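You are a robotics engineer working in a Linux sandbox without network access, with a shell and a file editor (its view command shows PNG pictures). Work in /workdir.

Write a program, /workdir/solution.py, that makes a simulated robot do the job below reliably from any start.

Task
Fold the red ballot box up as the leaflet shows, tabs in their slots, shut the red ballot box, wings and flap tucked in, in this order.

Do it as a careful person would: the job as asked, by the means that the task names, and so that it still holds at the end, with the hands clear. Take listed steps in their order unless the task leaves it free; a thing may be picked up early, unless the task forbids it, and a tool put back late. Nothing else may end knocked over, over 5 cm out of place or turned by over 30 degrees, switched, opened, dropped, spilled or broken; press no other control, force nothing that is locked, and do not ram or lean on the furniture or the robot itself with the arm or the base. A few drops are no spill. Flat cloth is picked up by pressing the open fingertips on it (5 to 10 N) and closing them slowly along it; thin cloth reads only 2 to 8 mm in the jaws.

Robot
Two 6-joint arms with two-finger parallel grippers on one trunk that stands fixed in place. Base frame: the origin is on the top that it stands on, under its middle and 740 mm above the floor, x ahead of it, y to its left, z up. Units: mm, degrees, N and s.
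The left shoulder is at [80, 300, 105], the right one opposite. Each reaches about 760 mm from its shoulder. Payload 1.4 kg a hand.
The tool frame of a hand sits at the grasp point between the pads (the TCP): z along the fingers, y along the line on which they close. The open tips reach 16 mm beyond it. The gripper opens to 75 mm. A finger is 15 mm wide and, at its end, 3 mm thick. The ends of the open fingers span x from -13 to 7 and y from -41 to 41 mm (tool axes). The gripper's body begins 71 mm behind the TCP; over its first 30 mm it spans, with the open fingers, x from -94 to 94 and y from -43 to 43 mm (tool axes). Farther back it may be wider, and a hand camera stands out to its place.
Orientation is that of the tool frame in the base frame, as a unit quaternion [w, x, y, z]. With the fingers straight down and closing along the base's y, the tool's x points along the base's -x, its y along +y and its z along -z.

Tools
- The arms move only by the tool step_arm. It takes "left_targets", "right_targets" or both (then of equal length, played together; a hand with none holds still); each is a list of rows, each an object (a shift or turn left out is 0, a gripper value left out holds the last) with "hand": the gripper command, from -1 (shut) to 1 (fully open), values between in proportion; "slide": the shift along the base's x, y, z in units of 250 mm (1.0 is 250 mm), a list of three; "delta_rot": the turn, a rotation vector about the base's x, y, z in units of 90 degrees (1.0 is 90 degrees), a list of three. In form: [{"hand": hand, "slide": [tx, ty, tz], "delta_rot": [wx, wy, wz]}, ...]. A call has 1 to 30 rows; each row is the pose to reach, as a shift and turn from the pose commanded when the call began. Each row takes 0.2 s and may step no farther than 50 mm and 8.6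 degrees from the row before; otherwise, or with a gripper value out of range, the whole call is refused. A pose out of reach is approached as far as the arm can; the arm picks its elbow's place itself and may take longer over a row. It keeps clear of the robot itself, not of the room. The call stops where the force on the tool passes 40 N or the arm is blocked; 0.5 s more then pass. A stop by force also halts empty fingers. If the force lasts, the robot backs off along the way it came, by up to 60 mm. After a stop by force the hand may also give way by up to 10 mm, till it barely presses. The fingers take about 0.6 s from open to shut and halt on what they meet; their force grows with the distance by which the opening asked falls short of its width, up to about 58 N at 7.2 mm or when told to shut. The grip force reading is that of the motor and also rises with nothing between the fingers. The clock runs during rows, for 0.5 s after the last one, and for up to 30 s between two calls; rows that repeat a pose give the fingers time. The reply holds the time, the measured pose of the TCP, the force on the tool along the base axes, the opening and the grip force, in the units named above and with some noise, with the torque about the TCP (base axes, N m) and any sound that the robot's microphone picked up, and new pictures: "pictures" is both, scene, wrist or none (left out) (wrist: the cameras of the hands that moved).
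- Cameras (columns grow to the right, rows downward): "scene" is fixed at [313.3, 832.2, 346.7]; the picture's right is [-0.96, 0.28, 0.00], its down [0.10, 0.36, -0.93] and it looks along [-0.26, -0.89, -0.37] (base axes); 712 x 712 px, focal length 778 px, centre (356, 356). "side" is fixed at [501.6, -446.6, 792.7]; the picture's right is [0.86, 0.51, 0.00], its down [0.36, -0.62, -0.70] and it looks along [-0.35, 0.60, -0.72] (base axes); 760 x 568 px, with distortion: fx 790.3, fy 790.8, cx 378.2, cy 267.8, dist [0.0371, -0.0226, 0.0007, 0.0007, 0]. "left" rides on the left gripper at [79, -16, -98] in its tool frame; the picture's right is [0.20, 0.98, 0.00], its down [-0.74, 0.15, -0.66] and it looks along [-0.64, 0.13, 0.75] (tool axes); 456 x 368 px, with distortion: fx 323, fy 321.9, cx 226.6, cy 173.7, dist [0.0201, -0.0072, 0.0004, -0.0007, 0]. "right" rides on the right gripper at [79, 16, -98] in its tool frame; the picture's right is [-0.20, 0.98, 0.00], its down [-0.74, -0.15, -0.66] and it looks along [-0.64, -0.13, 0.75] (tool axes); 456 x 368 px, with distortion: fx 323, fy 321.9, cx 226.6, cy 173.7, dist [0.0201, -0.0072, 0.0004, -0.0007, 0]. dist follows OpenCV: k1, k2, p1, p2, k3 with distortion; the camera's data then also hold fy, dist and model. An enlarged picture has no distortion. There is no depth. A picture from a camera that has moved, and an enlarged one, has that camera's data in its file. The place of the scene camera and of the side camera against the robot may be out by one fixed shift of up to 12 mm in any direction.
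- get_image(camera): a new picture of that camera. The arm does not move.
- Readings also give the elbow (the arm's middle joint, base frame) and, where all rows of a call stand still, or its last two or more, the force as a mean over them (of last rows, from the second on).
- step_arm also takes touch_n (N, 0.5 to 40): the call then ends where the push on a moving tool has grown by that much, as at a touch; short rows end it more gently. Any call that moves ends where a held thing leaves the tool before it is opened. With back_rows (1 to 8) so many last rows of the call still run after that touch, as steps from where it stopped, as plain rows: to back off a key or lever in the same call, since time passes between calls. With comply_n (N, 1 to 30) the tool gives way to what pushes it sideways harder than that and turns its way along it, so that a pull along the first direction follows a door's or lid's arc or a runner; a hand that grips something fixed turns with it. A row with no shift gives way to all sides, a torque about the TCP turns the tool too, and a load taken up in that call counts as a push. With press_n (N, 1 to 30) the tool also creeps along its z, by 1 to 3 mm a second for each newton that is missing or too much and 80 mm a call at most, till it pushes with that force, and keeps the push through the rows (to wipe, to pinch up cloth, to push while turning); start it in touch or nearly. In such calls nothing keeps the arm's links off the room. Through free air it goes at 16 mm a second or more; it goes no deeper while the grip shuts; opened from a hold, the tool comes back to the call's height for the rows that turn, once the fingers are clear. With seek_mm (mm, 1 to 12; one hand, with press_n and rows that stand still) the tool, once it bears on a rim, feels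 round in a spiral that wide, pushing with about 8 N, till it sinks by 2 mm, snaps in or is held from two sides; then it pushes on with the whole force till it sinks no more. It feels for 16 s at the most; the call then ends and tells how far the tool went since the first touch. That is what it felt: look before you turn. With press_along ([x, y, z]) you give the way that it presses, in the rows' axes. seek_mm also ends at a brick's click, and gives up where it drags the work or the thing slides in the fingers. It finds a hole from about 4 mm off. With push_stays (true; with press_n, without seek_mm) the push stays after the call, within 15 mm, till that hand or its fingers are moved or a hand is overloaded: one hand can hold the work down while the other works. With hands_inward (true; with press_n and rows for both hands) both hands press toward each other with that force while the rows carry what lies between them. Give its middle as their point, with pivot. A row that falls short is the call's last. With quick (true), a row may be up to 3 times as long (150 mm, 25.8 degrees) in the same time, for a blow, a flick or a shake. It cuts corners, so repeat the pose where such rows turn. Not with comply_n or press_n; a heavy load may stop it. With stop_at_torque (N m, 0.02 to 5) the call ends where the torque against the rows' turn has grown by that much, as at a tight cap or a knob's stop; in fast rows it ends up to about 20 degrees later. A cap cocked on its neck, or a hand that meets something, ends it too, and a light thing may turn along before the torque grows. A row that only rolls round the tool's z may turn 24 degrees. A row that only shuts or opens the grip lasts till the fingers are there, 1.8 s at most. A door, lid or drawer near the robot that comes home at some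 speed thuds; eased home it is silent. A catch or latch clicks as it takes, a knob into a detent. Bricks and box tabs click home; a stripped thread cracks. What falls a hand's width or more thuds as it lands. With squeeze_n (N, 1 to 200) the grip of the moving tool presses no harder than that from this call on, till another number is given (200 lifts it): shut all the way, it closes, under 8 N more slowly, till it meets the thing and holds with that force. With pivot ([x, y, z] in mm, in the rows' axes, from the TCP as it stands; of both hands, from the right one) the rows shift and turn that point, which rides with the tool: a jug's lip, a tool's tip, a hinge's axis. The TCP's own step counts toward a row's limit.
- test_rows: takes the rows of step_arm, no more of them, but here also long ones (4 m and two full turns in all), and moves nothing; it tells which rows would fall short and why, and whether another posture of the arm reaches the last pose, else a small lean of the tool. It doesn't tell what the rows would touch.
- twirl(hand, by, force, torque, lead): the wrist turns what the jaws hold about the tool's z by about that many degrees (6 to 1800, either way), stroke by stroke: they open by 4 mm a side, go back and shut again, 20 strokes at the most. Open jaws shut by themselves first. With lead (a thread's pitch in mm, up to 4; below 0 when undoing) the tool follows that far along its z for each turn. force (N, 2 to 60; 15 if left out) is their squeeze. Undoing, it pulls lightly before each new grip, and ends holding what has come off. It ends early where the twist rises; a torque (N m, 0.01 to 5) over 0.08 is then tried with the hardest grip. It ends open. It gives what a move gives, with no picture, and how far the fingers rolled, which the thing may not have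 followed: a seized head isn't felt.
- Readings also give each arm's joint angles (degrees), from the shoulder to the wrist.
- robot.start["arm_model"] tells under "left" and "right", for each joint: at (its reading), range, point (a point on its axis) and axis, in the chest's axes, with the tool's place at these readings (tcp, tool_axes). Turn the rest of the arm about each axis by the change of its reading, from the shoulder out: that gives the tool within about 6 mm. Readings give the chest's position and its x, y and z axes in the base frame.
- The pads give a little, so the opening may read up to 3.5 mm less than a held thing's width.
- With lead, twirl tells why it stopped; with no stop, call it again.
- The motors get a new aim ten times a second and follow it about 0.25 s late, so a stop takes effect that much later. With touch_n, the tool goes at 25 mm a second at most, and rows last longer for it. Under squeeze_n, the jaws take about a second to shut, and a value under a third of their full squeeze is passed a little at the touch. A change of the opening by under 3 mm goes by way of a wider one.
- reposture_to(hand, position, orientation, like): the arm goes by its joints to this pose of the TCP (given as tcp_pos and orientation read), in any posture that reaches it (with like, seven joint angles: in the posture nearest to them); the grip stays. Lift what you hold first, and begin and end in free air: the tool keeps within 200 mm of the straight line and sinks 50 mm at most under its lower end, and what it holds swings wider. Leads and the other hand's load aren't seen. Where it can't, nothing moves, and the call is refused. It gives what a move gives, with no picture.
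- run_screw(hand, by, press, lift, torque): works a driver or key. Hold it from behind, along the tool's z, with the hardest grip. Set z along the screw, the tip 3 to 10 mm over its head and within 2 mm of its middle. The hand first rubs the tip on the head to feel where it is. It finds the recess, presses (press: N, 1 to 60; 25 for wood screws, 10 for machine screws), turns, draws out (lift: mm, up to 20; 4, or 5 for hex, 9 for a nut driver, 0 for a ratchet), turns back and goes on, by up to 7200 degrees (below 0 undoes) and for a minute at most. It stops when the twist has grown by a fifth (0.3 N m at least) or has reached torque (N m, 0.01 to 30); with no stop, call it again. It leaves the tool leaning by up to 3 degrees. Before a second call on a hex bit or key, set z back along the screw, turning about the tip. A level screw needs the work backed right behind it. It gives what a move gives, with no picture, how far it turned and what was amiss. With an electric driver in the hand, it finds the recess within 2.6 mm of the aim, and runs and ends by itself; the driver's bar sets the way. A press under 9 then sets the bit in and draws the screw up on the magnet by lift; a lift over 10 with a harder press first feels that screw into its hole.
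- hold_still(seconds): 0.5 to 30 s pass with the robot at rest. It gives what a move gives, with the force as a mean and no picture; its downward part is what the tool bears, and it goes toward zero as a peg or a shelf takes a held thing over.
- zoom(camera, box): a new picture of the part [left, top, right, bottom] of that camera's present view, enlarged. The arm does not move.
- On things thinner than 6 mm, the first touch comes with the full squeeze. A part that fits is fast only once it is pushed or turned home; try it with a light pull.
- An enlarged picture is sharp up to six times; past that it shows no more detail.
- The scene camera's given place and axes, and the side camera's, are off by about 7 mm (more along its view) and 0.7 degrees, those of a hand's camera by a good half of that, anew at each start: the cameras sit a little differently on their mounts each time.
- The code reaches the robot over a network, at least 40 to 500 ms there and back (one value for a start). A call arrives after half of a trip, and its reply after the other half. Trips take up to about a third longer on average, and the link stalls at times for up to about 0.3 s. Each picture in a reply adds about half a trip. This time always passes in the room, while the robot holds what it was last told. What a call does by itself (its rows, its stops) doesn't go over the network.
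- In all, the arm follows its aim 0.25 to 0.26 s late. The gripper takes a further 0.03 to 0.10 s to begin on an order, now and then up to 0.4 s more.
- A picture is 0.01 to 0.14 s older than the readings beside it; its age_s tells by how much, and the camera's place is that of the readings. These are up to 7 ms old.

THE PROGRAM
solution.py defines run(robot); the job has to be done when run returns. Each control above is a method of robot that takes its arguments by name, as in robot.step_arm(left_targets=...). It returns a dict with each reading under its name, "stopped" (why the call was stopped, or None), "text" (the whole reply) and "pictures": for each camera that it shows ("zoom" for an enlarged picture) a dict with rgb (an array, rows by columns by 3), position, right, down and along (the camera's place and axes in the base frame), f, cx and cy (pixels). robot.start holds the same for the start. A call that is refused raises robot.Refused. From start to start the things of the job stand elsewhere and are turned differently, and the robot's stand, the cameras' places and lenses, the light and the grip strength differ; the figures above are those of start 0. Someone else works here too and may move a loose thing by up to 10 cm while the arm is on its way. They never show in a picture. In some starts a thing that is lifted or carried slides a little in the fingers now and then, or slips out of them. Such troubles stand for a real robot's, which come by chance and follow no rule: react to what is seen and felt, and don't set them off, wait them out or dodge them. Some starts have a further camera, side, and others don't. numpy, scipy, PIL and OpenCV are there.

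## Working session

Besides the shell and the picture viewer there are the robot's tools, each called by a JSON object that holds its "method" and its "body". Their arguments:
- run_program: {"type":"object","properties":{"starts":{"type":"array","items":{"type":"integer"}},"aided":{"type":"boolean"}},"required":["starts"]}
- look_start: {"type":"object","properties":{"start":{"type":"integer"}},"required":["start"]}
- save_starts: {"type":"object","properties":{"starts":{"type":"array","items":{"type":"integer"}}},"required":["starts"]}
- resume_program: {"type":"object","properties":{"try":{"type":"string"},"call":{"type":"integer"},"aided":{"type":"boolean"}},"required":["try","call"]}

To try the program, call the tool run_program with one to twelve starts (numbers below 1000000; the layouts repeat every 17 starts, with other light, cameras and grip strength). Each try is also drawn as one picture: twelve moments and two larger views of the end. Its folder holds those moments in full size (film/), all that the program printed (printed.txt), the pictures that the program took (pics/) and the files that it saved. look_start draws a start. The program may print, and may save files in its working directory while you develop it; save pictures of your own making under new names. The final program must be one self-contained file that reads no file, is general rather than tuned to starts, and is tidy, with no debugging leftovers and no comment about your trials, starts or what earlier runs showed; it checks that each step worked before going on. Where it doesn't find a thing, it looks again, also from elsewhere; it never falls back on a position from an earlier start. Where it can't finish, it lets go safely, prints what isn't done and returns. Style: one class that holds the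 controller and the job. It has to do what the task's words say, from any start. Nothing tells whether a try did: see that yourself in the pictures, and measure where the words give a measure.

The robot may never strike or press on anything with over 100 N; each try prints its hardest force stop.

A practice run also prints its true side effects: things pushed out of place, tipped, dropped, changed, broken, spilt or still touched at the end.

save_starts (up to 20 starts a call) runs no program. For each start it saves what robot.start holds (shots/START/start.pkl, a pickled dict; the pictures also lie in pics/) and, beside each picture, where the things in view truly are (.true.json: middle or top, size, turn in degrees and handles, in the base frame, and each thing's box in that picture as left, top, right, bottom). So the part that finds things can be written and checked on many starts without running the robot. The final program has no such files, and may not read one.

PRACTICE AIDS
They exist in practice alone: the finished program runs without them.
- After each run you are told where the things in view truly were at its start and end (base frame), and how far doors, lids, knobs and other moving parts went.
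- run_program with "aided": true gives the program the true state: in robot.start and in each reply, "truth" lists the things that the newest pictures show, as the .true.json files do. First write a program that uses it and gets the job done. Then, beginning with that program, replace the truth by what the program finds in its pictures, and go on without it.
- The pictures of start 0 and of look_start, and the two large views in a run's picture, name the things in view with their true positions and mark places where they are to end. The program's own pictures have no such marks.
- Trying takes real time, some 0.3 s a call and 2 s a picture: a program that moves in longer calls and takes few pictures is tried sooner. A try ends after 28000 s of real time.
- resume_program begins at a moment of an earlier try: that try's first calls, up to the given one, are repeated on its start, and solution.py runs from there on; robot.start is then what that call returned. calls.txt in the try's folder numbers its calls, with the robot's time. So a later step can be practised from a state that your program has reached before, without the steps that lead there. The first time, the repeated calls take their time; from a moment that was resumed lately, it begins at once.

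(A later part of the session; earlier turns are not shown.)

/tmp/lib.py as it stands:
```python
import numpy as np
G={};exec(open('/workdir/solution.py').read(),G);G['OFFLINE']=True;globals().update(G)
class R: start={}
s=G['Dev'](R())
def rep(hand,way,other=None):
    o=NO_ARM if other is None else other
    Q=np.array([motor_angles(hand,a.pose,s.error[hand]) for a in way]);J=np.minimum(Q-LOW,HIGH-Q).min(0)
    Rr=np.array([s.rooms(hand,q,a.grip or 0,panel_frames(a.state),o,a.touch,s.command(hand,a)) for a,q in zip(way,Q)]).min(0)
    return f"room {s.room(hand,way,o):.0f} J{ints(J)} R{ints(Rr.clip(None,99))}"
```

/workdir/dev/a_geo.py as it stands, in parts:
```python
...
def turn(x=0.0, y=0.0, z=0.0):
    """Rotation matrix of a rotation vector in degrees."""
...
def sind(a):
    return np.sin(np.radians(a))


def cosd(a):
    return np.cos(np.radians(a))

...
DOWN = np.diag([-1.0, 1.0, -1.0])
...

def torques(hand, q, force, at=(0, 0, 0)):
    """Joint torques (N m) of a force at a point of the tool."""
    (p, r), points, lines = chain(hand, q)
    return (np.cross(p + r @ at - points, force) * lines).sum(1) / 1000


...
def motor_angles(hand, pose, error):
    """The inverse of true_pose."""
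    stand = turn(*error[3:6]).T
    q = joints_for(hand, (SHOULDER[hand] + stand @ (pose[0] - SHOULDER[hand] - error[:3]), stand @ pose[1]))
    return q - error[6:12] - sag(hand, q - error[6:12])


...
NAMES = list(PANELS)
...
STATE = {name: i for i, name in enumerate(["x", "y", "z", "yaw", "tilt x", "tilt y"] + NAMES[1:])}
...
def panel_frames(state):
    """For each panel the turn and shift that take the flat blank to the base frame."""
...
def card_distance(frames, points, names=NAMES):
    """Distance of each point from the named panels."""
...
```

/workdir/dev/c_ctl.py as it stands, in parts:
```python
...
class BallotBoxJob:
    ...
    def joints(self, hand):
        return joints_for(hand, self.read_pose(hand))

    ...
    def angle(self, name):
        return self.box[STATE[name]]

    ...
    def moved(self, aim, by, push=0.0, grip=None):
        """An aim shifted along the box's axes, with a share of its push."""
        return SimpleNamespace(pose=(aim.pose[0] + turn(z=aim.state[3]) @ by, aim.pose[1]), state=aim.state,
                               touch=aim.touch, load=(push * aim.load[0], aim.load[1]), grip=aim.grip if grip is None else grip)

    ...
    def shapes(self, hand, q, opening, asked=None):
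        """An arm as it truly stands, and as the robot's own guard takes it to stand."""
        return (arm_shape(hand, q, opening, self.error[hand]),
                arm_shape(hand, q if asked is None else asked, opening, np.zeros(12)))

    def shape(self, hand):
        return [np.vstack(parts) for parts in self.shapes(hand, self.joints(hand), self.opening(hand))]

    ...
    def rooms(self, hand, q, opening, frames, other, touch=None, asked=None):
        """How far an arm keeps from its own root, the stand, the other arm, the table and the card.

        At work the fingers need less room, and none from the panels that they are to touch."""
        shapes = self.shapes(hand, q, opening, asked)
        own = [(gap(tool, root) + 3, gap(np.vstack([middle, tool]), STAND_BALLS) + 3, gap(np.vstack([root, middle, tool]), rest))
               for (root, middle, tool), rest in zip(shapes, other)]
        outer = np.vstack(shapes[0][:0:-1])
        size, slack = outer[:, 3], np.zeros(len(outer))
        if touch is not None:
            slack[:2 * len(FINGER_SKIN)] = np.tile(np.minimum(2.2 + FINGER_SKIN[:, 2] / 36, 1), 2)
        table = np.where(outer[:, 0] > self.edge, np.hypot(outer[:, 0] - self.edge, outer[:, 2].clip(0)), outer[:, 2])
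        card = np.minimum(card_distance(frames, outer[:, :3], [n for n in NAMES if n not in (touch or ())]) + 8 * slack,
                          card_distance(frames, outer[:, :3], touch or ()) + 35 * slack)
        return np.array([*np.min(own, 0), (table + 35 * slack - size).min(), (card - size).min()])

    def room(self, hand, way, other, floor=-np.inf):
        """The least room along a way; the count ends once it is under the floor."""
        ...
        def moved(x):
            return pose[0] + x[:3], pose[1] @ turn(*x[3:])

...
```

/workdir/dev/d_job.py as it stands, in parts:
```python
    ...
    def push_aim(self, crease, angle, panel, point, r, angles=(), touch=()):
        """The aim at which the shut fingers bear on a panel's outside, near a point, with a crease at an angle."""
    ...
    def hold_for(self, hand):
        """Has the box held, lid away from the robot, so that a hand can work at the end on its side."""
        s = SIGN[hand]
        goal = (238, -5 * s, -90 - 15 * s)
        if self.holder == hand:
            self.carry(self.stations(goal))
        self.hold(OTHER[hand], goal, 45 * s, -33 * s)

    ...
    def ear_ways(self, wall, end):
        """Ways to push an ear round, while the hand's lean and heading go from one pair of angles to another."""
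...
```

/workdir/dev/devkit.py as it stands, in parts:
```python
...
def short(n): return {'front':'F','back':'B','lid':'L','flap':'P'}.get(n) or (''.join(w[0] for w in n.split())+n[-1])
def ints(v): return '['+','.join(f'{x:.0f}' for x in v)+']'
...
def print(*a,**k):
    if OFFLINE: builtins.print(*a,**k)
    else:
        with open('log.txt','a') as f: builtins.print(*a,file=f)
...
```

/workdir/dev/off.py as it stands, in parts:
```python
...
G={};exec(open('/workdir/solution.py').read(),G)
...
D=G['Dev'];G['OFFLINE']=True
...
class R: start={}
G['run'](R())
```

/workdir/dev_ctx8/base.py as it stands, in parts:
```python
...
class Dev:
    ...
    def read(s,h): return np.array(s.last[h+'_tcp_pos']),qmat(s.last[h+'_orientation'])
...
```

{"method": "run_program", "body": {"starts": [18,24,27,19,23,25], "aided": true}}

```text
start 18: the program ran to its end; ended at 1147 s after 530 calls; force stops 1, the hardest at 40 N; side effects: none; picture: runs/059_start18/film.png
truly, at the start (base frame, mm): red ballot box middle [133.0, -30.0, 2.0], turned 78.0 degrees; red ballot box left front ear middle [194.0, -165.0, 2.0], turned to -0.0 degrees (shut 90.0, open 0.0); red ballot box right inner wall middle [173.0, 165.0, 2.0], turned to 0.0 degrees (shut 90.0, open 0.0); red ballot box right front ear middle [242.0, 70.0, 2.0], turned to -0.0 degrees (shut 90.0, open 0.0); red ballot box right wall top middle [166.0, 131.0, 2.0], turned to 0.0 degrees (shut 90.0, open 0.0); red ballot box right outer wall middle [159.0, 97.0, 2.0], turned to -0.0 degrees (shut 90.0, open 0.0); red ballot box front wall middle [219.0, -48.0, 2.0], turned to 0.0 degrees (shut 90.0, open 0.0); red ballot box left inner wall middle [94.0, -225.0, 2.0], turned to 0.0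 degrees (shut 90.0, open 0.0); red ballot box left wall top middle [100.0, -192.0, 2.0], turned to 0.0 degrees (shut 90.0, open 0.0); red ballot box left outer wall middle [107.0, -158.0, 2.0], turned to -0.0 degrees (shut 90.0, open 0.0); red ballot box right back ear middle [73.0, 105.0, 2.0], turned to -0.0 degrees (shut 90.0, open 0.0); red ballot box left back ear middle [25.0, -130.0, 2.0], turned to 0.0 degrees (shut 90.0, open 0.0)
truly, at the end (base frame, mm): red ballot box middle [235.0, -2.0, 2.0], turned -92.0 degrees; red ballot box right lid wing middle [271.0, -92.0, 122.0], turned to 85.4 degrees (shut 90.0, open 0.0); red ballot box left lid wing middle [278.0, 85.0, 122.0], turned to 86.9 degrees (shut 90.0, open 0.0); red ballot box left wall top middle [239.0, 93.0, 65.0], turned to 83.4 degrees (shut 90.0, open 0.0); red ballot box right wall top middle [231.0, -97.0, 64.0], turned to 93.9 degrees (shut 90.0, open 0.0); red ballot box tuck flap middle [307.0, -5.0, 201.0], turned to 0.3 degrees (shut 90.0, open 0.0); red ballot box lid middle [297.0, -4.0, 120.0], turned to -8.3 degrees (shut 90.0, open 0.0); red ballot box left outer wall middle [239.0, 97.0, 33.0], turned to 89.6 degrees (shut 90.0, open 0.0); red ballot box right outer wall middle [231.0, -100.0, 33.0], turned to 89.6 degrees (shut 90.0, open 0.0); red ballot box left inner wall middle [239.0, 90.0, 34.0], turned to 95.9 degrees (shut 90.0, open 0.0); red ballot box left front ear middle [208.0, 95.0, 32.0], turned to 89.5 degrees (shut 90.0, open 0.0); red ballot box right inner wall middle [231.0, -93.0, 33.0], turned to 85.4 degrees (shut 90.0, open 0.0); red ballot box right front ear middle [200.0, -96.0, 32.0], turned to 89.5 degrees (shut 90.0, open 0.0); red ballot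 box right back ear middle [262.0, -98.0, 31.0], turned to 89.5 degrees (shut 90.0, open 0.0); red ballot box left back ear middle [270.0, 92.0, 31.0], turned to 89.5 degrees (shut 90.0, open 0.0); red ballot box front wall middle [179.0, 0.0, 33.0], turned to 90.4 degrees (shut 90.0, open 0.0)
truly, parts that move: red ballot box left front ear turns from 90 (shut) to 0 (open) degrees: -0 at the start, -2.2 to 166.7 on the way, 89.5 at the end; red ballot box right inner wall turns from 90 (shut) to 0 (open) degrees: 0 at the start, 0 to 111.8 on the way, 85.4 at the end; red ballot box right front ear turns from 90 (shut) to 0 (open) degrees: -0 at the start, -2.2 to 158 on the way, 89.5 at the end; red ballot box right wall top turns from 90 (shut) to 0 (open) degrees: 0 at the start, 0 to 94.9 on the way, 93.9 at the end; red ballot box right outer wall turns from 90 (shut) to 0 (open) degrees: -0 at the start, -0.1 to 90.4 on the way, 89.6 at the end; red ballot box front wall turns from 90 (shut) to 0 (open) degrees: 0 at the start, 0 to 135.6 on the way, 90.4 at the end; red ballot box left inner wall turns from 90 (shut) to 0 (open) degrees: 0 at the start, 0 to 105.5 on the way, 95.9 at the end; red ballot box left wall top turns from 90 (shut) to 0 (open) degrees: 0 at the start, 0 to 97.3 on the way, 83.4 at the end
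UNFINISHED the flap is not folded n 530 t 1145.1 real 1588

start 24: the program ran to its end; ended at 851 s after 382 calls; force stops 0; side effects: none; picture: runs/059_start24/film.png
truly, at the start (base frame, mm): red ballot box middle [189.0, 48.0, 2.0], turned 68.0 degrees; red ballot box right inner wall middle [262.0, 233.0, 2.0], turned to 0.0 degrees (shut 90.0, open 0.0); red ballot box right wall top middle [250.0, 202.0, 2.0], turned to 0.0 degrees (shut 90.0, open 0.0); red ballot box right front ear middle [314.0, 128.0, 2.0], turned to -0.0 degrees (shut 90.0, open 0.0); red ballot box right outer wall middle [237.0, 169.0, 2.0], turned to -0.0 degrees (shut 90.0, open 0.0); red ballot box left front ear middle [226.0, -95.0, 2.0], turned to -0.0 degrees (shut 90.0, open 0.0); red ballot box right back ear middle [153.0, 192.0, 2.0], turned to -0.0 degrees (shut 90.0, open 0.0); red ballot box front wall middle [271.0, 16.0, 2.0], turned to 0.0 degrees (shut 90.0, open 0.0); red ballot box left inner wall middle [116.0, -137.0, 2.0], turned to 0.0 degrees (shut 90.0, open 0.0); red ballot box left wall top middle [129.0, -105.0, 2.0], turned to 0.0 degrees (shut 90.0, open 0.0); red ballot box right lid wing middle [67.0, 215.0, 2.0], turned to 0.0 degrees (shut 90.0, open 0.0); red ballot box left outer wall middle [142.0, -73.0, 2.0], turned to -0.0 degrees (shut 90.0, open 0.0); red ballot box back wall middle [107.0, 81.0, 2.0], turned to -0.0 degrees (shut 90.0, open 0.0); red ballot box lid middle [27.0, 112.0, 2.0], turned to -0.0 degrees (shut 90.0, open 0.0); red ballot box left back ear middle [65.0, -32.0, 2.0], turned to 0.0 degrees (shut 90.0, open 0.0)
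truly, at the end (base frame, mm): red ballot box middle [237.0, 4.0, 2.0], turned -75.0 degrees; red ballot box left lid wing middle [276.0, 129.0, 119.0], turned to 1.1 degrees (shut 90.0, open 0.0); red ballot box right lid wing middle [334.0, -84.0, 119.0], turned to -0.8 degrees (shut 90.0, open 0.0); red ballot box tuck flap middle [320.0, 27.0, 200.0], turned to 0.4 degrees (shut 90.0, open 0.0); red ballot box left wall top middle [212.0, 96.0, 65.0], turned to 83.1 degrees (shut 90.0, open 0.0); red ballot box lid middle [305.0, 22.0, 119.0], turned to -7.6 degrees (shut 90.0, open 0.0); red ballot box right front ear middle [231.0, -96.0, 32.0], turned to 88.8 degrees (shut 90.0, open 0.0); red ballot box left outer wall middle [211.0, 99.0, 33.0], turned to 89.6 degrees (shut 90.0, open 0.0); red ballot box left back ear middle [244.0, 105.0, 33.0], turned to 89.5 degrees (shut 90.0, open 0.0); red ballot box left inner wall middle [213.0, 92.0, 34.0], turned to 96.2 degrees (shut 90.0, open 0.0); red ballot box left front ear middle [181.0, 88.0, 32.0], turned to 89.5 degrees (shut 90.0, open 0.0); red ballot box right outer wall middle [270.0, -121.0, 2.0], turned to 0.4 degrees (shut 90.0, open 0.0); red ballot box front wall middle [182.0, -11.0, 33.0], turned to 90.0 degrees (shut 90.0, open 0.0); red ballot box right back ear middle [337.0, -89.0, 31.0], turned to -34.0 degrees (shut 90.0, open 0.0); red ballot box right wall top middle [280.0, -155.0, 2.0], turned to 0.8 degrees (shut 90.0, open 0.0); red ballot box right inner wall middle [288.0, -188.0, 3.0], turned to 0.2 degrees (shut 90.0, open 0.0)
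truly, parts that move: red ballot box right inner wall turns from 90 (shut) to 0 (open) degrees: 0 at the start, 0 to 0.3 on the way, 0.2 at the end; red ballot box right wall top turns from 90 (shut) to 0 (open) degrees: 0 at the start, 0 to 4.6 on the way, 0.8 at the end; red ballot box right front ear turns from 90 (shut) to 0 (open) degrees: -0 at the start, -3.8 to 164 on the way, 88.8 at the end; red ballot box right outer wall turns from 90 (shut) to 0 (open) degrees: -0 at the start, -0 to 2.7 on the way, 0.4 at the end; red ballot box left front ear turns from 90 (shut) to 0 (open) degrees: -0 at the start, -3.8 to 167.7 on the way, 89.5 at the end; red ballot box right back ear turns from 90 (shut) to 0 (open) degrees: -0 at the start, -70.8 to 0.3 on the way, -34 at the end; red ballot box front wall turns from 90 (shut) to 0 (open) degrees: 0 at the start, 0 to 136.6 on the way, 90 at the end; red ballot box left inner wall turns from 90 (shut) to 0 (open) degrees: 0 at the start, 0 to 109.3 on the way, 96.2 at the end
UNFINISHED the back ear is not folded in n 382 t 850.7 real 1239

start 27: the program ran to its end; ended at 953 s after 441 calls; force stops 1, the hardest at 40 N; side effects: ballot box front is still touched; picture: runs/059_start27/film.png
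truly, at the start (base frame, mm): red ballot box middle [173.0, -49.0, 2.0], turned 54.0 degrees; red ballot box right inner wall middle [292.0, 111.0, 2.0], turned to 0.0 degrees (shut 90.0, open 0.0); red ballot box left front ear middle [172.0, -197.0, 2.0], turned to -0.0 degrees (shut 90.0, open 0.0); red ballot box front wall middle [244.0, -102.0, 2.0], turned to 0.0 degrees (shut 90.0, open 0.0); red ballot box right wall top middle [271.0, 83.0, 2.0], turned to 0.0 degrees (shut 90.0, open 0.0); red ballot box right outer wall middle [251.0, 55.0, 2.0], turned to -0.0 degrees (shut 90.0, open 0.0); red ballot box right back ear middle [175.0, 99.0, 2.0], turned to -0.0 degrees (shut 90.0, open 0.0); red ballot box right front ear middle [314.0, -4.0, 2.0], turned to -0.0 degrees (shut 90.0, open 0.0); red ballot box left outer wall middle [96.0, -154.0, 2.0], turned to -0.0 degrees (shut 90.0, open 0.0); red ballot box right lid wing middle [98.0, 143.0, 2.0], turned to 0.0 degrees (shut 90.0, open 0.0); red ballot box left wall top middle [76.0, -182.0, 2.0], turned to 0.0 degrees (shut 90.0, open 0.0); red ballot box left inner wall middle [55.0, -210.0, 2.0], turned to 0.0 degrees (shut 90.0, open 0.0); red ballot box back wall middle [103.0, 3.0, 2.0], turned to -0.0 degrees (shut 90.0, open 0.0); red ballot box left back ear middle [33.0, -94.0, 2.0], turned to 0.0 degrees (shut 90.0, open 0.0)
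truly, at the end (base frame, mm): red ballot box middle [228.0, 5.0, 2.0], turned -77.0 degrees; red ballot box left front ear middle [177.0, 91.0, 31.0], turned to 89.5 degrees (shut 90.0, open 0.0); red ballot box front wall middle [173.0, -7.0, 33.0], turned to 91.2 degrees (shut 90.0, open 0.0); red ballot box left inner wall middle [207.0, 94.0, 35.0], turned to 97.3 degrees (shut 90.0, open 0.0); red ballot box left outer wall middle [206.0, 101.0, 33.0], turned to 89.6 degrees (shut 90.0, open 0.0); red ballot box left wall top middle [207.0, 98.0, 65.0], turned to 82.0 degrees (shut 90.0, open 0.0); red ballot box left back ear middle [237.0, 105.0, 31.0], turned to 89.5 degrees (shut 90.0, open 0.0); red ballot box back wall middle [282.0, 18.0, 33.0], turned to 90.9 degrees (shut 90.0, open 0.0); red ballot box lid middle [270.0, 15.0, 119.0], turned to 12.1 degrees (shut 90.0, open 0.0); red ballot box left lid wing middle [245.0, 122.0, 119.0], turned to 1.0 degrees (shut 90.0, open 0.0); red ballot box right lid wing middle [286.0, -93.0, 117.0], turned to 20.5 degrees (shut 90.0, open 0.0); red ballot box right front ear middle [219.0, -94.0, 31.0], turned to 89.8 degrees (shut 90.0, open 0.0); red ballot box right inner wall middle [248.0, -84.0, 33.0], turned to 86.1 degrees (shut 90.0, open 0.0); red ballot box tuck flap middle [251.0, 11.0, 199.0], turned to 0.3 degrees (shut 90.0, open 0.0); red ballot box right wall top middle [249.0, -87.0, 64.0], turned to 93.3 degrees (shut 90.0, open 0.0); red ballot box right outer wall middle [250.0, -91.0, 33.0], turned to 89.6 degrees (shut 90.0, open 0.0)
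truly, parts that move: red ballot box right inner wall turns from 90 (shut) to 0 (open) degrees: 0 at the start, 0 to 111.2 on the way, 86.1 at the end; red ballot box left front ear turns from 90 (shut) to 0 (open) degrees: -0 at the start, -4.3 to 166.5 on the way, 89.5 at the end; red ballot box front wall turns from 90 (shut) to 0 (open) degrees: 0 at the start, 0 to 136.9 on the way, 91.2 at the end; red ballot box right wall top turns from 90 (shut) to 0 (open) degrees: 0 at the start, 0 to 93.3 on the way, 93.3 at the end; red ballot box right outer wall turns from 90 (shut) to 0 (open) degrees: -0 at the start, -0.1 to 90.5 on the way, 89.6 at the end; red ballot box right back ear turns from 90 (shut) to 0 (open) degrees: -0 at the start, -32.1 to 160.8 on the way, 89.5 at the end; red ballot box right front ear turns from 90 (shut) to 0 (open) degrees: -0 at the start, -4.3 to 164.2 on the way, 89.8 at the end; red ballot box left outer wall turns from 90 (shut) to 0 (open) degrees: -0 at the start, -0 to 90.4 on the way, 89.6 at the end
UNFINISHED a wing is not folded in n 441 t 951.1 real 1388

start 19: the program ran to its end; ended at 873 s after 399 calls; force stops 0; side effects: ballot box front is still touched; picture: runs/059_start19/film.png
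truly, at the start (base frame, mm): red ballot box middle [182.0, -31.0, 2.0], turned 110.0 degrees; red ballot box left inner wall middle [251.0, -218.0, 2.0], turned to 0.0 degrees (shut 90.0, open 0.0); red ballot box left wall top middle [239.0, -186.0, 2.0], turned to 0.0 degrees (shut 90.0, open 0.0); red ballot box left front ear middle [305.0, -114.0, 2.0], turned to -0.0 degrees (shut 90.0, open 0.0); red ballot box left outer wall middle [227.0, -153.0, 2.0], turned to -0.0 degrees (shut 90.0, open 0.0); red ballot box right front ear middle [222.0, 111.0, 2.0], turned to -0.0 degrees (shut 90.0, open 0.0); red ballot box left back ear middle [143.0, -174.0, 2.0], turned to 0.0 degrees (shut 90.0, open 0.0); red ballot box right inner wall middle [114.0, 156.0, 2.0], turned to 0.0 degrees (shut 90.0, open 0.0); red ballot box right wall top middle [126.0, 124.0, 2.0], turned to 0.0 degrees (shut 90.0, open 0.0); red ballot box front wall middle [265.0, -1.0, 2.0], turned to 0.0 degrees (shut 90.0, open 0.0); red ballot box right outer wall middle [138.0, 91.0, 2.0], turned to -0.0 degrees (shut 90.0, open 0.0); red ballot box left lid wing middle [56.0, -195.0, 2.0], turned to 0.0 degrees (shut 90.0, open 0.0); red ballot box back wall middle [100.0, -62.0, 2.0], turned to -0.0 degrees (shut 90.0, open 0.0); red ballot box right back ear middle [60.0, 52.0, 2.0], turned to -0.0 degrees (shut 90.0, open 0.0); red ballot box lid middle [18.0, -92.0, 2.0], turned to -0.0 degrees (shut 90.0, open 0.0)
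truly, at the end (base frame, mm): red ballot box middle [236.0, 3.0, 2.0], turned -77.0 degrees; red ballot box front wall middle [181.0, -10.0, 33.0], turned to 89.9 degrees (shut 90.0, open 0.0); red ballot box left front ear middle [154.0, 107.0, 32.0], turned to -0.7 degrees (shut 90.0, open 0.0); red ballot box left outer wall middle [207.0, 129.0, 2.0], turned to 0.1 degrees (shut 90.0, open 0.0); red ballot box left wall top middle [199.0, 163.0, 2.0], turned to 0.8 degrees (shut 90.0, open 0.0); red ballot box back wall middle [297.0, 17.0, 33.0], turned to 79.8 degrees (shut 90.0, open 0.0); red ballot box left back ear middle [272.0, 134.0, 31.0], turned to -6.5 degrees (shut 90.0, open 0.0); red ballot box right front ear middle [227.0, -98.0, 32.0], turned to 86.6 degrees (shut 90.0, open 0.0); red ballot box left inner wall middle [191.0, 197.0, 2.0], turned to 0.1 degrees (shut 90.0, open 0.0); red ballot box lid middle [317.0, 21.0, 117.0], turned to -5.4 degrees (shut 90.0, open 0.0); red ballot box left lid wing middle [292.0, 129.0, 117.0], turned to -0.7 degrees (shut 90.0, open 0.0); red ballot box right inner wall middle [260.0, -102.0, 66.0], turned to 73.0 degrees (shut 90.0, open 0.0); red ballot box right back ear middle [294.0, -82.0, 36.0], turned to 88.0 degrees (shut 90.0, open 0.0); red ballot box right lid wing middle [341.0, -86.0, 117.0], turned to 1.1 degrees (shut 90.0, open 0.0); red ballot box right outer wall middle [263.0, -112.0, 26.0], turned to 51.6 degrees (shut 90.0, open 0.0); red ballot box right wall top middle [267.0, -131.0, 54.0], turned to 40.1 degrees (shut 90.0, open 0.0)
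truly, parts that move: red ballot box left inner wall turns from 90 (shut) to 0 (open) degrees: 0 at the start, -0.1 to 0.3 on the way, 0.1 at the end; red ballot box left wall top turns from 90 (shut) to 0 (open) degrees: 0 at the start, 0 to 4.1 on the way, 0.8 at the end; red ballot box left front ear turns from 90 (shut) to 0 (open) degrees: -0 at the start, -1.2 to -0 on the way, -0.7 at the end; red ballot box left outer wall turns from 90 (shut) to 0 (open) degrees: -0 at the start, -0.1 to 2.7 on the way, 0.1 at the end; red ballot box right front ear turns from 90 (shut) to 0 (open) degrees: -0 at the start, -0.2 to 165.5 on the way, 86.6 at the end; red ballot box left back ear turns from 90 (shut) to 0 (open) degrees: 0 at the start, -24.3 to 0.7 on the way, -6.5 at the end; red ballot box right inner wall turns from 90 (shut) to 0 (open) degrees: 0 at the start, 0 to 122.5 on the way, 73 at the end; red ballot box right wall top turns from 90 (shut) to 0 (open) degrees: 0 at the start, 0 to 73.9 on the way, 40.1 at the end
UNFINISHED the tabs are not in their slots n 399 t 872.2 real 1303

start 23: the program ran to its end; ended at 1232 s after 565 calls; force stops 0; side effects: none; picture: runs/059_start23/film.png
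truly, at the start (base frame, mm): red ballot box middle [186.0, 63.0, 2.0], turned 111.0 degrees; red ballot box right front ear middle [225.0, 206.0, 2.0], turned to -0.0 degrees (shut 90.0, open 0.0); red ballot box left inner wall middle [257.0, -123.0, 2.0], turned to 0.0 degrees (shut 90.0, open 0.0); red ballot box front wall middle [268.0, 94.0, 2.0], turned to 0.0 degrees (shut 90.0, open 0.0); red ballot box left wall top middle [245.0, -91.0, 2.0], turned to 0.0 degrees (shut 90.0, open 0.0); red ballot box right outer wall middle [140.0, 184.0, 2.0], turned to -0.0 degrees (shut 90.0, open 0.0); red ballot box right wall top middle [128.0, 217.0, 2.0], turned to 0.0 degrees (shut 90.0, open 0.0); red ballot box right inner wall middle [115.0, 249.0, 2.0], turned to 0.0 degrees (shut 90.0, open 0.0); red ballot box left outer wall middle [233.0, -59.0, 2.0], turned to -0.0 degrees (shut 90.0, open 0.0); red ballot box left front ear middle [310.0, -18.0, 2.0], turned to -0.0 degrees (shut 90.0, open 0.0); red ballot box left back ear middle [148.0, -80.0, 2.0], turned to 0.0 degrees (shut 90.0, open 0.0); red ballot box right back ear middle [63.0, 144.0, 2.0], turned to -0.0 degrees (shut 90.0, open 0.0); red ballot box left lid wing middle [62.0, -102.0, 2.0], turned to 0.0 degrees (shut 90.0, open 0.0); red ballot box back wall middle [104.0, 31.0, 2.0], turned to -0.0 degrees (shut 90.0, open 0.0)
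truly, at the end (base frame, mm): red ballot box middle [245.0, -3.0, 2.0], turned -83.0 degrees; red ballot box right wall top middle [256.0, -97.0, 65.0], turned to 82.2 degrees (shut 90.0, open 0.0); red ballot box right outer wall middle [257.0, -101.0, 33.0], turned to 89.6 degrees (shut 90.0, open 0.0); red ballot box right lid wing middle [261.0, -89.0, 39.0], turned to 89.1 degrees (shut 90.0, open 0.0); red ballot box right inner wall middle [256.0, -93.0, 34.0], turned to 97.1 degrees (shut 90.0, open 0.0); red ballot box left wall top middle [234.0, 92.0, 64.0], turned to 94.9 degrees (shut 90.0, open 0.0); red ballot box left back ear middle [267.0, 96.0, 33.0], turned to 89.5 degrees (shut 90.0, open 0.0); red ballot box left outer wall middle [234.0, 95.0, 33.0], turned to 89.6 degrees (shut 90.0, open 0.0); red ballot box left lid wing middle [240.0, 85.0, 39.0], turned to 88.0 degrees (shut 90.0, open 0.0); red ballot box left inner wall middle [234.0, 89.0, 33.0], turned to 85.5 degrees (shut 90.0, open 0.0); red ballot box lid middle [249.0, -2.0, 62.0], turned to 95.3 degrees (shut 90.0, open 0.0); red ballot box front wall middle [190.0, -9.0, 33.0], turned to 90.7 degrees (shut 90.0, open 0.0); red ballot box back wall middle [303.0, 4.0, 33.0], turned to 87.1 degrees (shut 90.0, open 0.0)
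truly, parts that move: red ballot box right front ear turns from 90 (shut) to 0 (open) degrees: -0 at the start, -0.1 to 168.6 on the way, 89.5 at the end; red ballot box left inner wall turns from 90 (shut) to 0 (open) degrees: 0 at the start, 0 to 111.1 on the way, 85.5 at the end; red ballot box front wall turns from 90 (shut) to 0 (open) degrees: 0 at the start, 0 to 131.5 on the way, 90.7 at the end; red ballot box left wall top turns from 90 (shut) to 0 (open) degrees: 0 at the start, 0 to 98.9 on the way, 94.9 at the end; red ballot box right outer wall turns from 90 (shut) to 0 (open) degrees: -0 at the start, -0.1 to 90.5 on the way, 89.6 at the end; red ballot box right wall top turns from 90 (shut) to 0 (open) degrees: 0 at the start, 0 to 99.2 on the way, 82.2 at the end; red ballot box right inner wall turns from 90 (shut) to 0 (open) degrees: 0 at the start, 0 to 110.3 on the way, 97.1 at the end; red ballot box left outer wall turns from 90 (shut) to 0 (open) degrees: -0 at the start, -0.1 to 90.5 on the way, 89.6 at the end
DONE n 565 t 1229.7 real 1728

start 25: the program ran to its end; ended at 437 s after 184 calls; force stops 0; side effects: none; picture: runs/059_start25/film.png
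truly, at the start (base frame, mm): red ballot box middle [216.0, -7.0, 2.0], turned 73.0 degrees; red ballot box right inner wall middle [274.0, 183.0, 2.0], turned to 0.0 degrees (shut 90.0, open 0.0); red ballot box right wall top middle [264.0, 151.0, 2.0], turned to 0.0 degrees (shut 90.0, open 0.0); red ballot box left front ear middle [263.0, -147.0, 2.0], turned to -0.0 degrees (shut 90.0, open 0.0); red ballot box right front ear middle [334.0, 82.0, 2.0], turned to -0.0 degrees (shut 90.0, open 0.0); red ballot box right outer wall middle [254.0, 117.0, 2.0], turned to -0.0 degrees (shut 90.0, open 0.0); red ballot box left inner wall middle [157.0, -197.0, 2.0], turned to 0.0 degrees (shut 90.0, open 0.0); red ballot box left wall top middle [167.0, -165.0, 2.0], turned to 0.0 degrees (shut 90.0, open 0.0); red ballot box left outer wall middle [178.0, -131.0, 2.0], turned to -0.0 degrees (shut 90.0, open 0.0); red ballot box right back ear middle [168.0, 133.0, 2.0], turned to -0.0 degrees (shut 90.0, open 0.0); red ballot box front wall middle [300.0, -33.0, 2.0], turned to 0.0 degrees (shut 90.0, open 0.0); red ballot box right lid wing middle [81.0, 150.0, 2.0], turned to 0.0 degrees (shut 90.0, open 0.0); red ballot box left back ear middle [98.0, -96.0, 2.0], turned to 0.0 degrees (shut 90.0, open 0.0); red ballot box back wall middle [131.0, 19.0, 2.0], turned to -0.0 degrees (shut 90.0, open 0.0); red ballot box lid middle [48.0, 44.0, 2.0], turned to -0.0 degrees (shut 90.0, open 0.0)
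truly, at the end (base frame, mm): red ballot box middle [239.0, -7.0, 2.0], turned -105.0 degrees; red ballot box right lid wing middle [295.0, -137.0, 115.0], turned to -1.0 degrees (shut 90.0, open 0.0); red ballot box tuck flap middle [350.0, -37.0, 193.0], turned to 0.6 degrees (shut 90.0, open 0.0); red ballot box lid middle [323.0, -30.0, 116.0], turned to -9.0 degrees (shut 90.0, open 0.0); red ballot box right back ear middle [274.0, -140.0, 30.0], turned to -13.2 degrees (shut 90.0, open 0.0); red ballot box right front ear middle [147.0, -107.0, 31.0], turned to -0.9 degrees (shut 90.0, open 0.0); red ballot box right wall top middle [196.0, -167.0, 2.0], turned to 0.4 degrees (shut 90.0, open 0.0); red ballot box right outer wall middle [205.0, -133.0, 2.0], turned to 0.4 degrees (shut 90.0, open 0.0); red ballot box right inner wall middle [188.0, -200.0, 3.0], turned to -0.0 degrees (shut 90.0, open 0.0); red ballot box back wall middle [299.0, -24.0, 33.0], turned to 79.1 degrees (shut 90.0, open 0.0); red ballot box front wall middle [178.0, 9.0, 32.0], turned to 77.3 degrees (shut 90.0, open 0.0); red ballot box left lid wing middle [351.0, 77.0, 116.0], turned to 1.0 degrees (shut 90.0, open 0.0); red ballot box left front ear middle [208.0, 125.0, 31.0], turned to -1.2 degrees (shut 90.0, open 0.0); red ballot box left back ear middle [335.0, 90.0, 30.0], turned to -13.2 degrees (shut 90.0, open 0.0); red ballot box left outer wall middle [273.0, 118.0, 2.0], turned to 0.0 degrees (shut 90.0, open 0.0); red ballot box left wall top middle [282.0, 152.0, 2.0], turned to 1.0 degrees (shut 90.0, open 0.0)
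truly, parts that move: red ballot box right inner wall turns from 90 (shut) to 0 (open) degrees: 0 at the start, 0 to 0 on the way, -0 at the end; red ballot box right wall top turns from 90 (shut) to 0 (open) degrees: 0 at the start, 0 to 0.6 on the way, 0.4 at the end; red ballot box left front ear turns from 90 (shut) to 0 (open) degrees: -0 at the start, -1.7 to -0 on the way, -1.2 at the end; red ballot box right front ear turns from 90 (shut) to 0 (open) degrees: -0 at the start, -1.7 to 0.1 on the way, -0.9 at the end; red ballot box right outer wall turns from 90 (shut) to 0 (open) degrees: -0 at the start, -0.1 to 1.8 on the way, 0.4 at the end; red ballot box left inner wall turns from 90 (shut) to 0 (open) degrees: 0 at the start, 0 to 1.4 on the way, 1 at the end; red ballot box left wall top turns from 90 (shut) to 0 (open) degrees: 0 at the start, 0 to 4.4 on the way, 1 at the end; red ballot box left outer wall turns from 90 (shut) to 0 (open) degrees: -0 at the start, -0.1 to 2.6 on the way, 0 at the end
UNFINISHED a pose was out of reach n 184 t 437.1 real 463
```

```bash
cd /workdir; grep -h gauge runs/059_*/log.txt; ./lg 059 25 160 | tail -14; echo ======; ./lg 059 24 345 | grep -v "^ see.*s $" | tail -32
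```

```text
gauge [0.2 1.7 0. ] -0.06982334374673371
gauge [ 1.3 -1.7  0. ] 0.14761052525655316
gauge [0.9 0.2 0. ] 0.1665120995708378
gauge [0.1 1.6 0. ] -0.17164979683147408
gauge [-0.3  0.3  0. ] -0.0022487132827393452
gauge [-0.1 -0.   0. ] 0.020430805102051863
look#168  [201,-99,2] -14/0 F=61 B=84 L=-9 be+=-13 be-=-13
 see x1 ag0.94 least0.78 38s 
STEP the front ear is not folded in ['front ear-'] t 354.3 real 368
 lack[-1,-1,-4]off[0,0,0]#170 R[1,-75,28]f[-0,0,1]g44 [201,-99,2] -14/0 
 lack[-1,-0,-0]off[-1,-1,-3]#171 R[1,-76,24]f[0,0,0]g44 [201,-99,2] -14/0 
 lack[-1,-2,-5]off[0,0,0]#175 R[1,-55,29]f[-0,-0,1]g2 [239,-8,5] -105/2 F=87 B=80 L=-9 be+=-13 be-=-13
 lack[-1,-1,-1]off[-1,-1,-4]#176 R[1,-55,25]f[1,1,1]g2 [239,-7,2] -105/1 B=80 L=-9 be+=-13 be-=-13
TEXT 178 ['left hand out of reach, approached as far as the arm can: row 13 (row 13: joint 4 at its end (1 is at the shoulder); short by 7.0 mm and 1.0 degrees)']
Trouble: a pose was out of reach.
LIMIT 184 left [-129,-35,96,165,118,-107]
TEXT 184 ['left hand out of reach, approached as far as the arm can: row 2 (row 2: joint 4 at its end (1 is at the shoulder); short by 8.0 mm and 2.0 degrees)']
UNFINISHED a pose was out of reach
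======
 lack[2,1,-0]off[0,0,0]#345 L[-47,-57,24]f[0,0,1]g2 [236,4,2] -75/0 
look#350 L[-45,-53,25]f[-0,-1,2]g2 [237,4,2] -75/0 
Trouble: the right hand has no room to work.
look#360  [237,4,2] -75/0 
STEP the back ear is not folded in ['back ear+'] t 777.0 real 1123
 lack[-1,-1,-4]off[0,0,0]#363 L[-44,-56,28]f[1,0,1]g44 [237,4,2] -75/0 
 lack[0,-0,-0]off[-1,-1,-3]#364 L[-45,-57,24]f[0,-0,1]g44 [237,4,2] -75/0 
 lack[2,0,0]off[0,0,0]#367 L[-47,-57,24]f[-1,-1,1]g2 [236,4,2] -75/0 
look#372 L[-45,-53,25]f[-1,-0,3]g2 [237,4,2] -75/0 
Trouble: the right hand has no room to work.
look#382  [237,4,2] -75/0 
UNFINISHED the back ear is not folded in
```

```bash
cd /workdir; ls runs/059_start25 | head -30 | tr '\n' ' '; sed -n 172,184p runs/059_start25/calls.txt | cut -c1-200; ./lg 059 25 90 168 | grep -v lack
```

```text
calls.txt ck_052.pkl ck_071.pkl ck_117.pkl ck_168.pkl ck_cal.pkl film film.png log.txt look_071.pkl look_090.pkl look_117.pkl look_130.pkl look_168.pkl pics printed.txt solution.py 172 377.9 s step_arm
173 385.2 s step_arm
174 389.1 s step_arm
175 390.4 s step_arm
176 391.6 s step_arm
177 392.7 s step_arm
178 400.1 s step_arm
179 414.9 s step_arm
180 416.8 s step_arm
181 422.9 s step_arm
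182 424.1 s reposture_to
183 430.1 s step_arm
184 437.1 s step_arm
look#90  [265,-5,2] 57/0 
 see x1 ag0.94 least0.73 11s 
look#117  [265,-4,2] 57/0 F=77
 see x1 ag0.91 least0.63 14s 
STEP the back wall is not raised ['back', 'front', 'lid', 'back ear+', 'back ear-'] t 248.9 real 236
look#130 R[-1,-57,27]f[-2,-0,5]g2 [207,-94,2] -15/0 
 see x1 ag0.91 least0.79 9s 
look#168  [201,-99,2] -14/0 F=61 B=84 L=-9 be+=-13 be-=-13
 see x1 ag0.94 least0.78 38s 
STEP the front ear is not folded in ['front ear-'] t 354.3 real 368
```

```bash
cd /workdir; ./mk 059_start25 168; cat > /tmp/e5.py <<'E'
import sys;sys.argv=['x']
src=open('/workdir/dev/off.py').read().replace("G['run'](R())","");exec(src)
s=D(R());od=D.drive
def drive(s,ways,*a,**k):
    for h,w in ways.items():
        qs=[G['joints_for'](h,s.sent[h])]+[q for q,g in w];out=[]
        for a0,b0 in zip(qs,qs[1:]):
            for t in np.linspace(0,1,6):
                q=a0+(b0-a0)*t;(p,r),pts,l=G['chain'](h,q);out.append(((pts[4]-pts[0])@(pts[1]-pts[0])/20,q))
        m=min(out,key=lambda o:o[0]);print(s.n+1,h,round(m[0]),G['ints'](m[1]),G['ints'](qs[-1]))
    od(s,ways,*a,**k)
D.drive=drive
s.hold_for('left')
E
python3 /tmp/e5.py
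```

```text
/workdir/runs/059_start25/ck_168.pkl call 168
169 right 88 [51,-48,129,75,95,-57] [56,-25,131,77,90,-103]
170 right 158 [56,-25,131,77,90,-103] [56,-22,142,63,90,-103]
171 right 159 [56,-22,142,63,90,-103] [59,-18,139,61,90,-101]
172 left 222 [91,-13,102,76,120,-55] [0,15,82,78,90,0]
173 right 177 [59,-18,138,62,90,-101] [68,24,93,64,90,-1]
174 right 372 [68,24,93,64,90,-1] [68,25,94,64,90,-1]
175 right 372 [68,25,94,64,90,-1] [68,25,94,62,90,-1]
176 left -21 [61,-47,81,81,87,39] [103,-53,124,77,107,65]
177 right 371 [68,24,94,64,90,-1] [68,24,94,64,90,-1]
178 right 370 [68,22,83,77,90,-1] [68,22,83,77,90,-1]
179 right 133 [70,-35,116,75,115,-70] [70,-35,116,75,115,-70]
180 left 59 [103,-53,124,77,107,65] [76,-29,112,73,116,-72]
181 left 158 [76,-29,112,73,116,-72] [0,15,82,78,90,0]
182 right 133 [70,-35,116,75,115,-70] [62,-18,130,37,83,-3]
183 right 224 [62,-18,130,37,83,-3] [63,-14,141,23,83,-3]
184 right 225 [63,-14,141,23,83,-3] [63,-14,141,23,83,-3]
185 right 225 [63,-15,140,24,83,-3] [63,-15,140,24,83,-3]
186 right 225 [63,-15,140,24,83,-3] [63,-14,141,23,83,-3]
187 right 221 [63,-14,142,25,83,-3] [63,-14,142,25,83,-3]
188 left 103 [83,-49,132,58,125,-99] [83,-49,132,58,125,-99]
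```

```bash
cd /workdir; python3 - <<'E'
p='dev/a_geo.py';s=open(p).read()
s=s.replace('''def torques(''','''def wrist_reach(q):
    """How far the wrist is from the first joint's axis, near which the arm would swing round."""
    return 20 + 264 * sind(q[1]) + 245 * sind(q[1] + q[2]) - 60 * cosd(q[1] + q[2]) + 73.9 * sind(q[1] + q[2] + q[3])


def torques(''')
open(p,'w').write(s)
p='dev/c_ctl.py';s=open(p).read()
s=s.replace("(table + 35 * slack - size).min(), (card - size).min()])","(table + 35 * slack - size).min(), (card - size).min(), wrist_reach(q) - 35])")
s=s.replace("How far an arm keeps from its own root, the stand, the other arm, the table and the card.","How far an arm keeps from its own root, the stand, the other arm, the table, the card and its own axis.")
open(p,'w').write(s)
E
./lg 059 24 140 345 | grep -v "^ lack" | grep -v "^ see" | cut -c1-140; ls runs/059_start24/ck*; cat > /tmp/e1.py <<'E'
exec(open('/tmp/lib.py').read())
print(s.box,wrist_reach(np.array([61,-47,81,81,87,39.])))
hand='right';end=1;name='back ear+';side=1;top=160;other=s.shape('left')
def near(a):
    q=motor_angles(hand,a.pose,s.error[hand]);t=np.vstack(s.shapes(hand,q,0)[0][1:]);fr=panel_frames(a.state)
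    d={n:(card_distance(fr,t[:,:3],[n])-t[:,3]) for n in NAMES if n not in a.touch};n=min(d,key=lambda n:d[n].min());return f'{short(n)}{d[n].min():.0f}'
res=[(s.room(hand,w,other,-10),i,w) for i,w in enumerate(s.ear_ways('back',end))]
for r in sorted(res,key=lambda r:-r[0])[:4]: print(divmod(r[1],8),rep(hand,r[2],other),ints([s.room(hand,[a],other) for a in r[2]]),near(r[2][1]),near(r[2][-1]))
E
```

```text
look#166  [195,-94,2] -14/0 F=62 B=86 L=-18 be+=-35 be-=-35
STEP the front ear is not folded in ['front ear-'] t 306.7 real 338
look#180 R[1,-57,25]f[1,-0,4]g2 [241,-6,2] -105/0 
look#188  [241,-6,2] -105/0 F=78 B=81 L=-18 be+=-35 be-=-34
look#200 R[45,-55,24]f[-0,0,2]g2 [240,-8,2] -105/0 
 plan left [48,50,81,14,56,18] z [36,-30,-88] x [-68,57,-47] q [43,12,113,67,59,-102] 0.6s
look#220 R[45,-55,24]f[-1,1,3]g2 [241,-10,2] -106/0 B=80 L=-18 be+=-34 fe-=89 be-=-34
STEP the back ear is not folded in ['back ear-'] t 423.6 real 485
 plan left [38,125,158,26,32,17] z [38,32,-87] x [92,-15,35] q [30,2,135,19,71,106] 0.4s
look#239 R[45,-55,24]f[-1,0,4]g2 [240,-9,2] -105/0 B=80 L=-18 be+=-34 fe-=89 be-=93
STEP a side wall is not raised ['outer-'] t 460.5 real 533
look#256 R[45,-55,25]f[1,-0,2]g2 [241,-11,2] -106/0 B=80 L=-18 be+=-34 fe-=89 be-=93 o-=41
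STEP the back wall is not upright ['back'] t 493.1 real 580
look#264 R[45,-55,25]f[1,-0,2]g2 [241,-10,2] -106/0 B=89 L=-6 be+=-34 fe-=89 be-=93 o-=41
STEP the tabs are not in their slots ['outer-', 'top-', 'inner-'] t 513.3 real 618
 plan left [108,59,96,26,45,16] z [0,41,-91] x [0,-91,-41] q [49,-3,129,34,98,34] 0.2s
TEXT 278 ['heard: click, click']
look#284 R[45,-54,24]f[1,0,3]g2 [238,-8,2] -105/0 
STEP the front ear is not folded in ['front ear+'] t 553.5 real 692
look#295  [238,3,2] -75/0 
look#307 L[-43,-54,25]f[-0,-0,4]g2 [237,3,2] -75/0 
 plan right [59,64,85,42,42,12] z [-64,-0,-77] x [77,-0,-64] q [37,-1,132,42,51,-60] 0.6s
look#328 L[-44,-54,25]f[-0,-0,4]g2 [239,4,2] -74/0 B=87 L=-8 fe+=89 be+=-34
STEP the back ear is not folded in ['back ear+'] t 659.4 real 919
Trouble: the right hand has no room to work.
look#338  [239,4,2] -74/0 
STEP the back ear is not folded in ['back ear+'] t 700.5 real 996
runs/059_start24/ck_052.pkl
runs/059_start24/ck_070.pkl
runs/059_start24/ck_115.pkl
runs/059_start24/ck_166.pkl
runs/059_start24/ck_220.pkl
runs/059_start24/ck_239.pkl
runs/059_start24/ck_256.pkl
runs/059_start24/ck_264.pkl
runs/059_start24/ck_284.pkl
runs/059_start24/ck_328.pkl
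runs/059_start24/ck_338.pkl
runs/059_start24/ck_360.pkl
runs/059_start24/ck_cal.pkl
```

```bash
cd /workdir; ./mk 059_start24 328; python3 /tmp/e1.py; cat >> /tmp/e1.py <<'E'
first=s.angle(name);res=[]
for l0,l1,z0,z1,roll,x,y in product((40,55,70),(30,42),(-25,0,15),(20,40),(135,180,225,270),(134,140),(76,)):
    angles=np.linspace(first-12,top,2+int((top-first)/40))
    way=[s.push_aim(name,a,name,(x*end,y*side),turn(z=-end*side*(z0+(z1-z0)*t))@turn(y=end*(l0+(l1-l0)*t))@turn(z=roll)@DOWN,(),['floor','outer+']) for a in angles for t in [(a-angles[0])/(top-angles[0])]]
    way=[s.moved(way[0],(30*end,5*side,30))]+way
    res.append((s.room(hand,way,other,-2),l0,l1,z0,z1,roll,x,way))
for r in sorted(res,key=lambda r:-r[0])[:6]: way=r[-1];print(r[1:-1],rep(hand,way,other),ints([s.room(hand,[a],other) for a in way]),near(way[0]),near(way[1]),near(way[-1]))
E
python3 /tmp/e1.py | tail -6
```

```text
/workdir/runs/059_start24/ck_328.pkl call 328
[237.6   4.8   0.  -74.5   0.    0.   90.   85.7  -7.1   1.7  90.6 -36.3  -0.8   1.7   0.8  -0.2  90.   90.   90.   85.   95.    1.6] -18.841224768422066
(4, 1) room 2 J[143,63,34,6,18,13] R[99,99,23,12,2,99] [18,26,20,13,13,11,12,19,16,15,2] w+26 w+2
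(6, 1) room 1 J[143,74,43,5,60,13] R[99,99,21,56,1,99] [16,2,9,15,3,9,12,13,13,7,1] w+2 w+1
(0, 1) room 0 J[146,69,32,1,48,12] R[99,99,39,28,0,99] [4,0,19,27,19,20,25,27,16,15,11] w+0 B9
(0, 3) room 0 J[141,75,44,1,47,63] R[95,89,71,59,0,99] [3,7,2,0,2,0,0,2,0,0,0] w+7 L0
(55, 42, 15, 40, 180, 140) room 1 J[134,82,34,49,35,57] R[99,99,30,13,1,99] [3,2,4,11,20,11,1] w+3 w+2 L1
(55, 42, 0, 40, 180, 140) room 0 J[134,83,36,14,32,22] R[99,99,30,20,0,99] [17,0,4,11,18,11,1] w+13 w+0 L1
(40, 42, 15, 40, 135, 140) room 0 J[140,87,40,32,49,95] R[82,81,68,59,0,99] [11,3,4,3,2,1,0] w+11 w+3 L0
(55, 42, 0, 40, 135, 140) room 0 J[140,78,39,12,32,68] R[82,78,68,40,0,99] [37,17,19,10,3,1,0] w+40 w+17 L0
(55, 42, 15, 40, 135, 140) room 0 J[140,87,37,42,34,95] R[78,75,68,31,0,99] [25,6,21,16,9,2,0] w+25 w+6 L0
(40, 42, 0, 20, 135, 134) room 0 J[145,82,51,16,47,78] R[99,99,90,59,0,99] [16,4,2,0,0,1,0] w+16 w+4 L0
```

```bash
cd /workdir; cat > /tmp/e1.py <<'E'
exec(open('/tmp/lib.py').read())
import sys
hand='right';end=1;name='back ear+';side=1;top=160;other=s.shape('left')
def near(a):
    q=motor_angles(hand,a.pose,s.error[hand]);t=np.vstack(s.shapes(hand,q,0)[0][1:]);fr=panel_frames(a.state)
    d={n:(card_distance(fr,t[:,:3],[n])-t[:,3]) for n in NAMES if n not in a.touch};n=min(d,key=lambda n:d[n].min());return f'{short(n)}{d[n].min():.0f}'
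def aim(a,l,z,roll): return s.push_aim(name,a,name,(134*end,76*side),turn(z=-end*side*z)@turn(y=end*l)@turn(z=roll)@DOWN,(),['floor','outer+'])
S=((88,-5),(82,-18),(78,-8))
for roll in (0,22,45,68,90,135,180,225,270,315):
  out=[]
  for a in (-50,-20,10,60,110,160):
    res=[]
    for l,z in product((28,40,52,64,76),(-30,-15,0,20,40)):
        v=99
        for B,L in S:
            s.box[STATE['back']],s.box[STATE['lid']]=B,L;v=min(v,s.room(hand,[aim(a,l,z,roll)],other,0))
            if v<=0:break
        res.append((round(v),l,z))
    out.append(sorted(res)[::-1][:3])
  if min(o[0][0] for o in out)>5:
    print(roll)
    for o in out: print('   ',o)
E
python3 /tmp/e1.py
```

```text
45
    [(21, 76, 0), (11, 64, 0), (3, 52, -15)]
    [(30, 52, 0), (23, 64, 0), (19, 52, 20)]
    [(27, 52, 0), (27, 40, 40), (26, 40, 20)]
    [(25, 40, 40), (22, 40, 20), (18, 28, 40)]
    [(17, 28, 40), (13, 40, 40), (12, 40, 20)]
    [(8, 40, 40), (1, 64, -15), (0, 64, 0)]
68
    [(30, 64, 0), (27, 76, 0), (18, 52, 0)]
    [(24, 52, 0), (22, 64, 0), (21, 52, 20)]
    [(32, 52, 0), (30, 52, 20), (25, 52, 40)]
    [(34, 40, 40), (25, 52, 20), (25, 52, 0)]
    [(14, 52, 20), (13, 52, 40), (13, 40, 40)]
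    [(7, 52, 40), (4, 52, 20), (1, 52, 0)]
90
    [(36, 76, 0), (17, 76, 20), (17, 64, 0)]
    [(28, 64, 0), (24, 52, 0), (16, 52, 20)]
    [(34, 52, 20), (33, 52, 40), (33, 52, 0)]
    [(36, 52, 40), (32, 52, 20), (27, 40, 40)]
    [(18, 64, 20), (16, 52, 40), (15, 64, 40)]
    [(12, 64, 40), (3, 52, 40), (1, 64, 20)]
```

```bash
cd /workdir; sed -i 's/for roll in (0,22,45,68,90,135,180,225,270,315):/for roll in (45,60,75,90,105):/; s/for a in (-50,-20,10,60,110,160):/for a in (-50,-20,60,110,160):/; s/product((28,40,52,64,76),(-30,-15,0,20,40))/product((28,40,46,52,58,64,70),(0,20,40,55,70))/; s/\[:3\])/[:5])/' /tmp/e1.py; python3 /tmp/e1.py; cat >> /tmp/e1.py <<'E'
E
```

```text
45
    [(22, 70, 0), (11, 64, 0), (1, 64, 40), (-1, 70, 40), (-3, 58, 40)]
    [(31, 58, 0), (30, 52, 0), (23, 64, 0), (21, 46, 0), (19, 52, 20)]
    [(25, 40, 40), (22, 40, 20), (21, 28, 55), (20, 40, 55), (18, 28, 40)]
    [(17, 28, 40), (13, 40, 40), (12, 40, 20), (10, 46, 40), (10, 46, 20)]
    [(8, 40, 40), (7, 46, 40), (1, 58, 0), (0, 64, 0), (0, 52, 40)]
75
    [(32, 70, 0), (24, 64, 0), (20, 58, 0), (18, 52, 0), (9, 46, 0)]
    [(30, 58, 0), (23, 52, 0), (22, 64, 0), (21, 58, 20), (18, 52, 20)]
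    [(36, 46, 40), (36, 40, 55), (35, 46, 55), (35, 40, 70), (32, 46, 70)]
    [(15, 52, 40), (14, 46, 40), (14, 40, 40), (14, 28, 70), (14, 28, 55)]
    [(6, 64, 20), (6, 58, 40), (5, 52, 40), (5, 40, 55), (3, 58, 0)]
90
    [(25, 70, 0), (17, 64, 0), (9, 70, 20), (9, 64, 20), (8, 58, 0)]
    [(34, 58, 0), (28, 64, 0), (24, 52, 0), (23, 70, 0), (20, 58, 20)]
    [(36, 52, 40), (36, 46, 70), (36, 46, 55), (36, 46, 40), (36, 40, 55)]
    [(18, 64, 20), (16, 58, 40), (16, 52, 40), (16, 46, 40), (15, 64, 40)]
    [(12, 64, 40), (8, 70, 20), (7, 70, 40), (5, 58, 40), (3, 52, 40)]
105
    [(25, 70, 0), (16, 64, 0), (8, 70, 20), (8, 58, 0), (3, 64, 20)]
    [(35, 64, 0), (34, 70, 0), (32, 58, 0), (24, 58, 20), (21, 52, 0)]
    [(36, 52, 40), (33, 40, 70), (28, 46, 40), (28, 40, 55), (27, 58, 55)]
    [(15, 58, 40), (13, 64, 40), (13, 52, 40), (12, 52, 55), (12, 46, 55)]
    [(7, 70, 40), (5, 64, 40), (4, 58, 55), (2, 64, 55), (2, 46, 70)]
```

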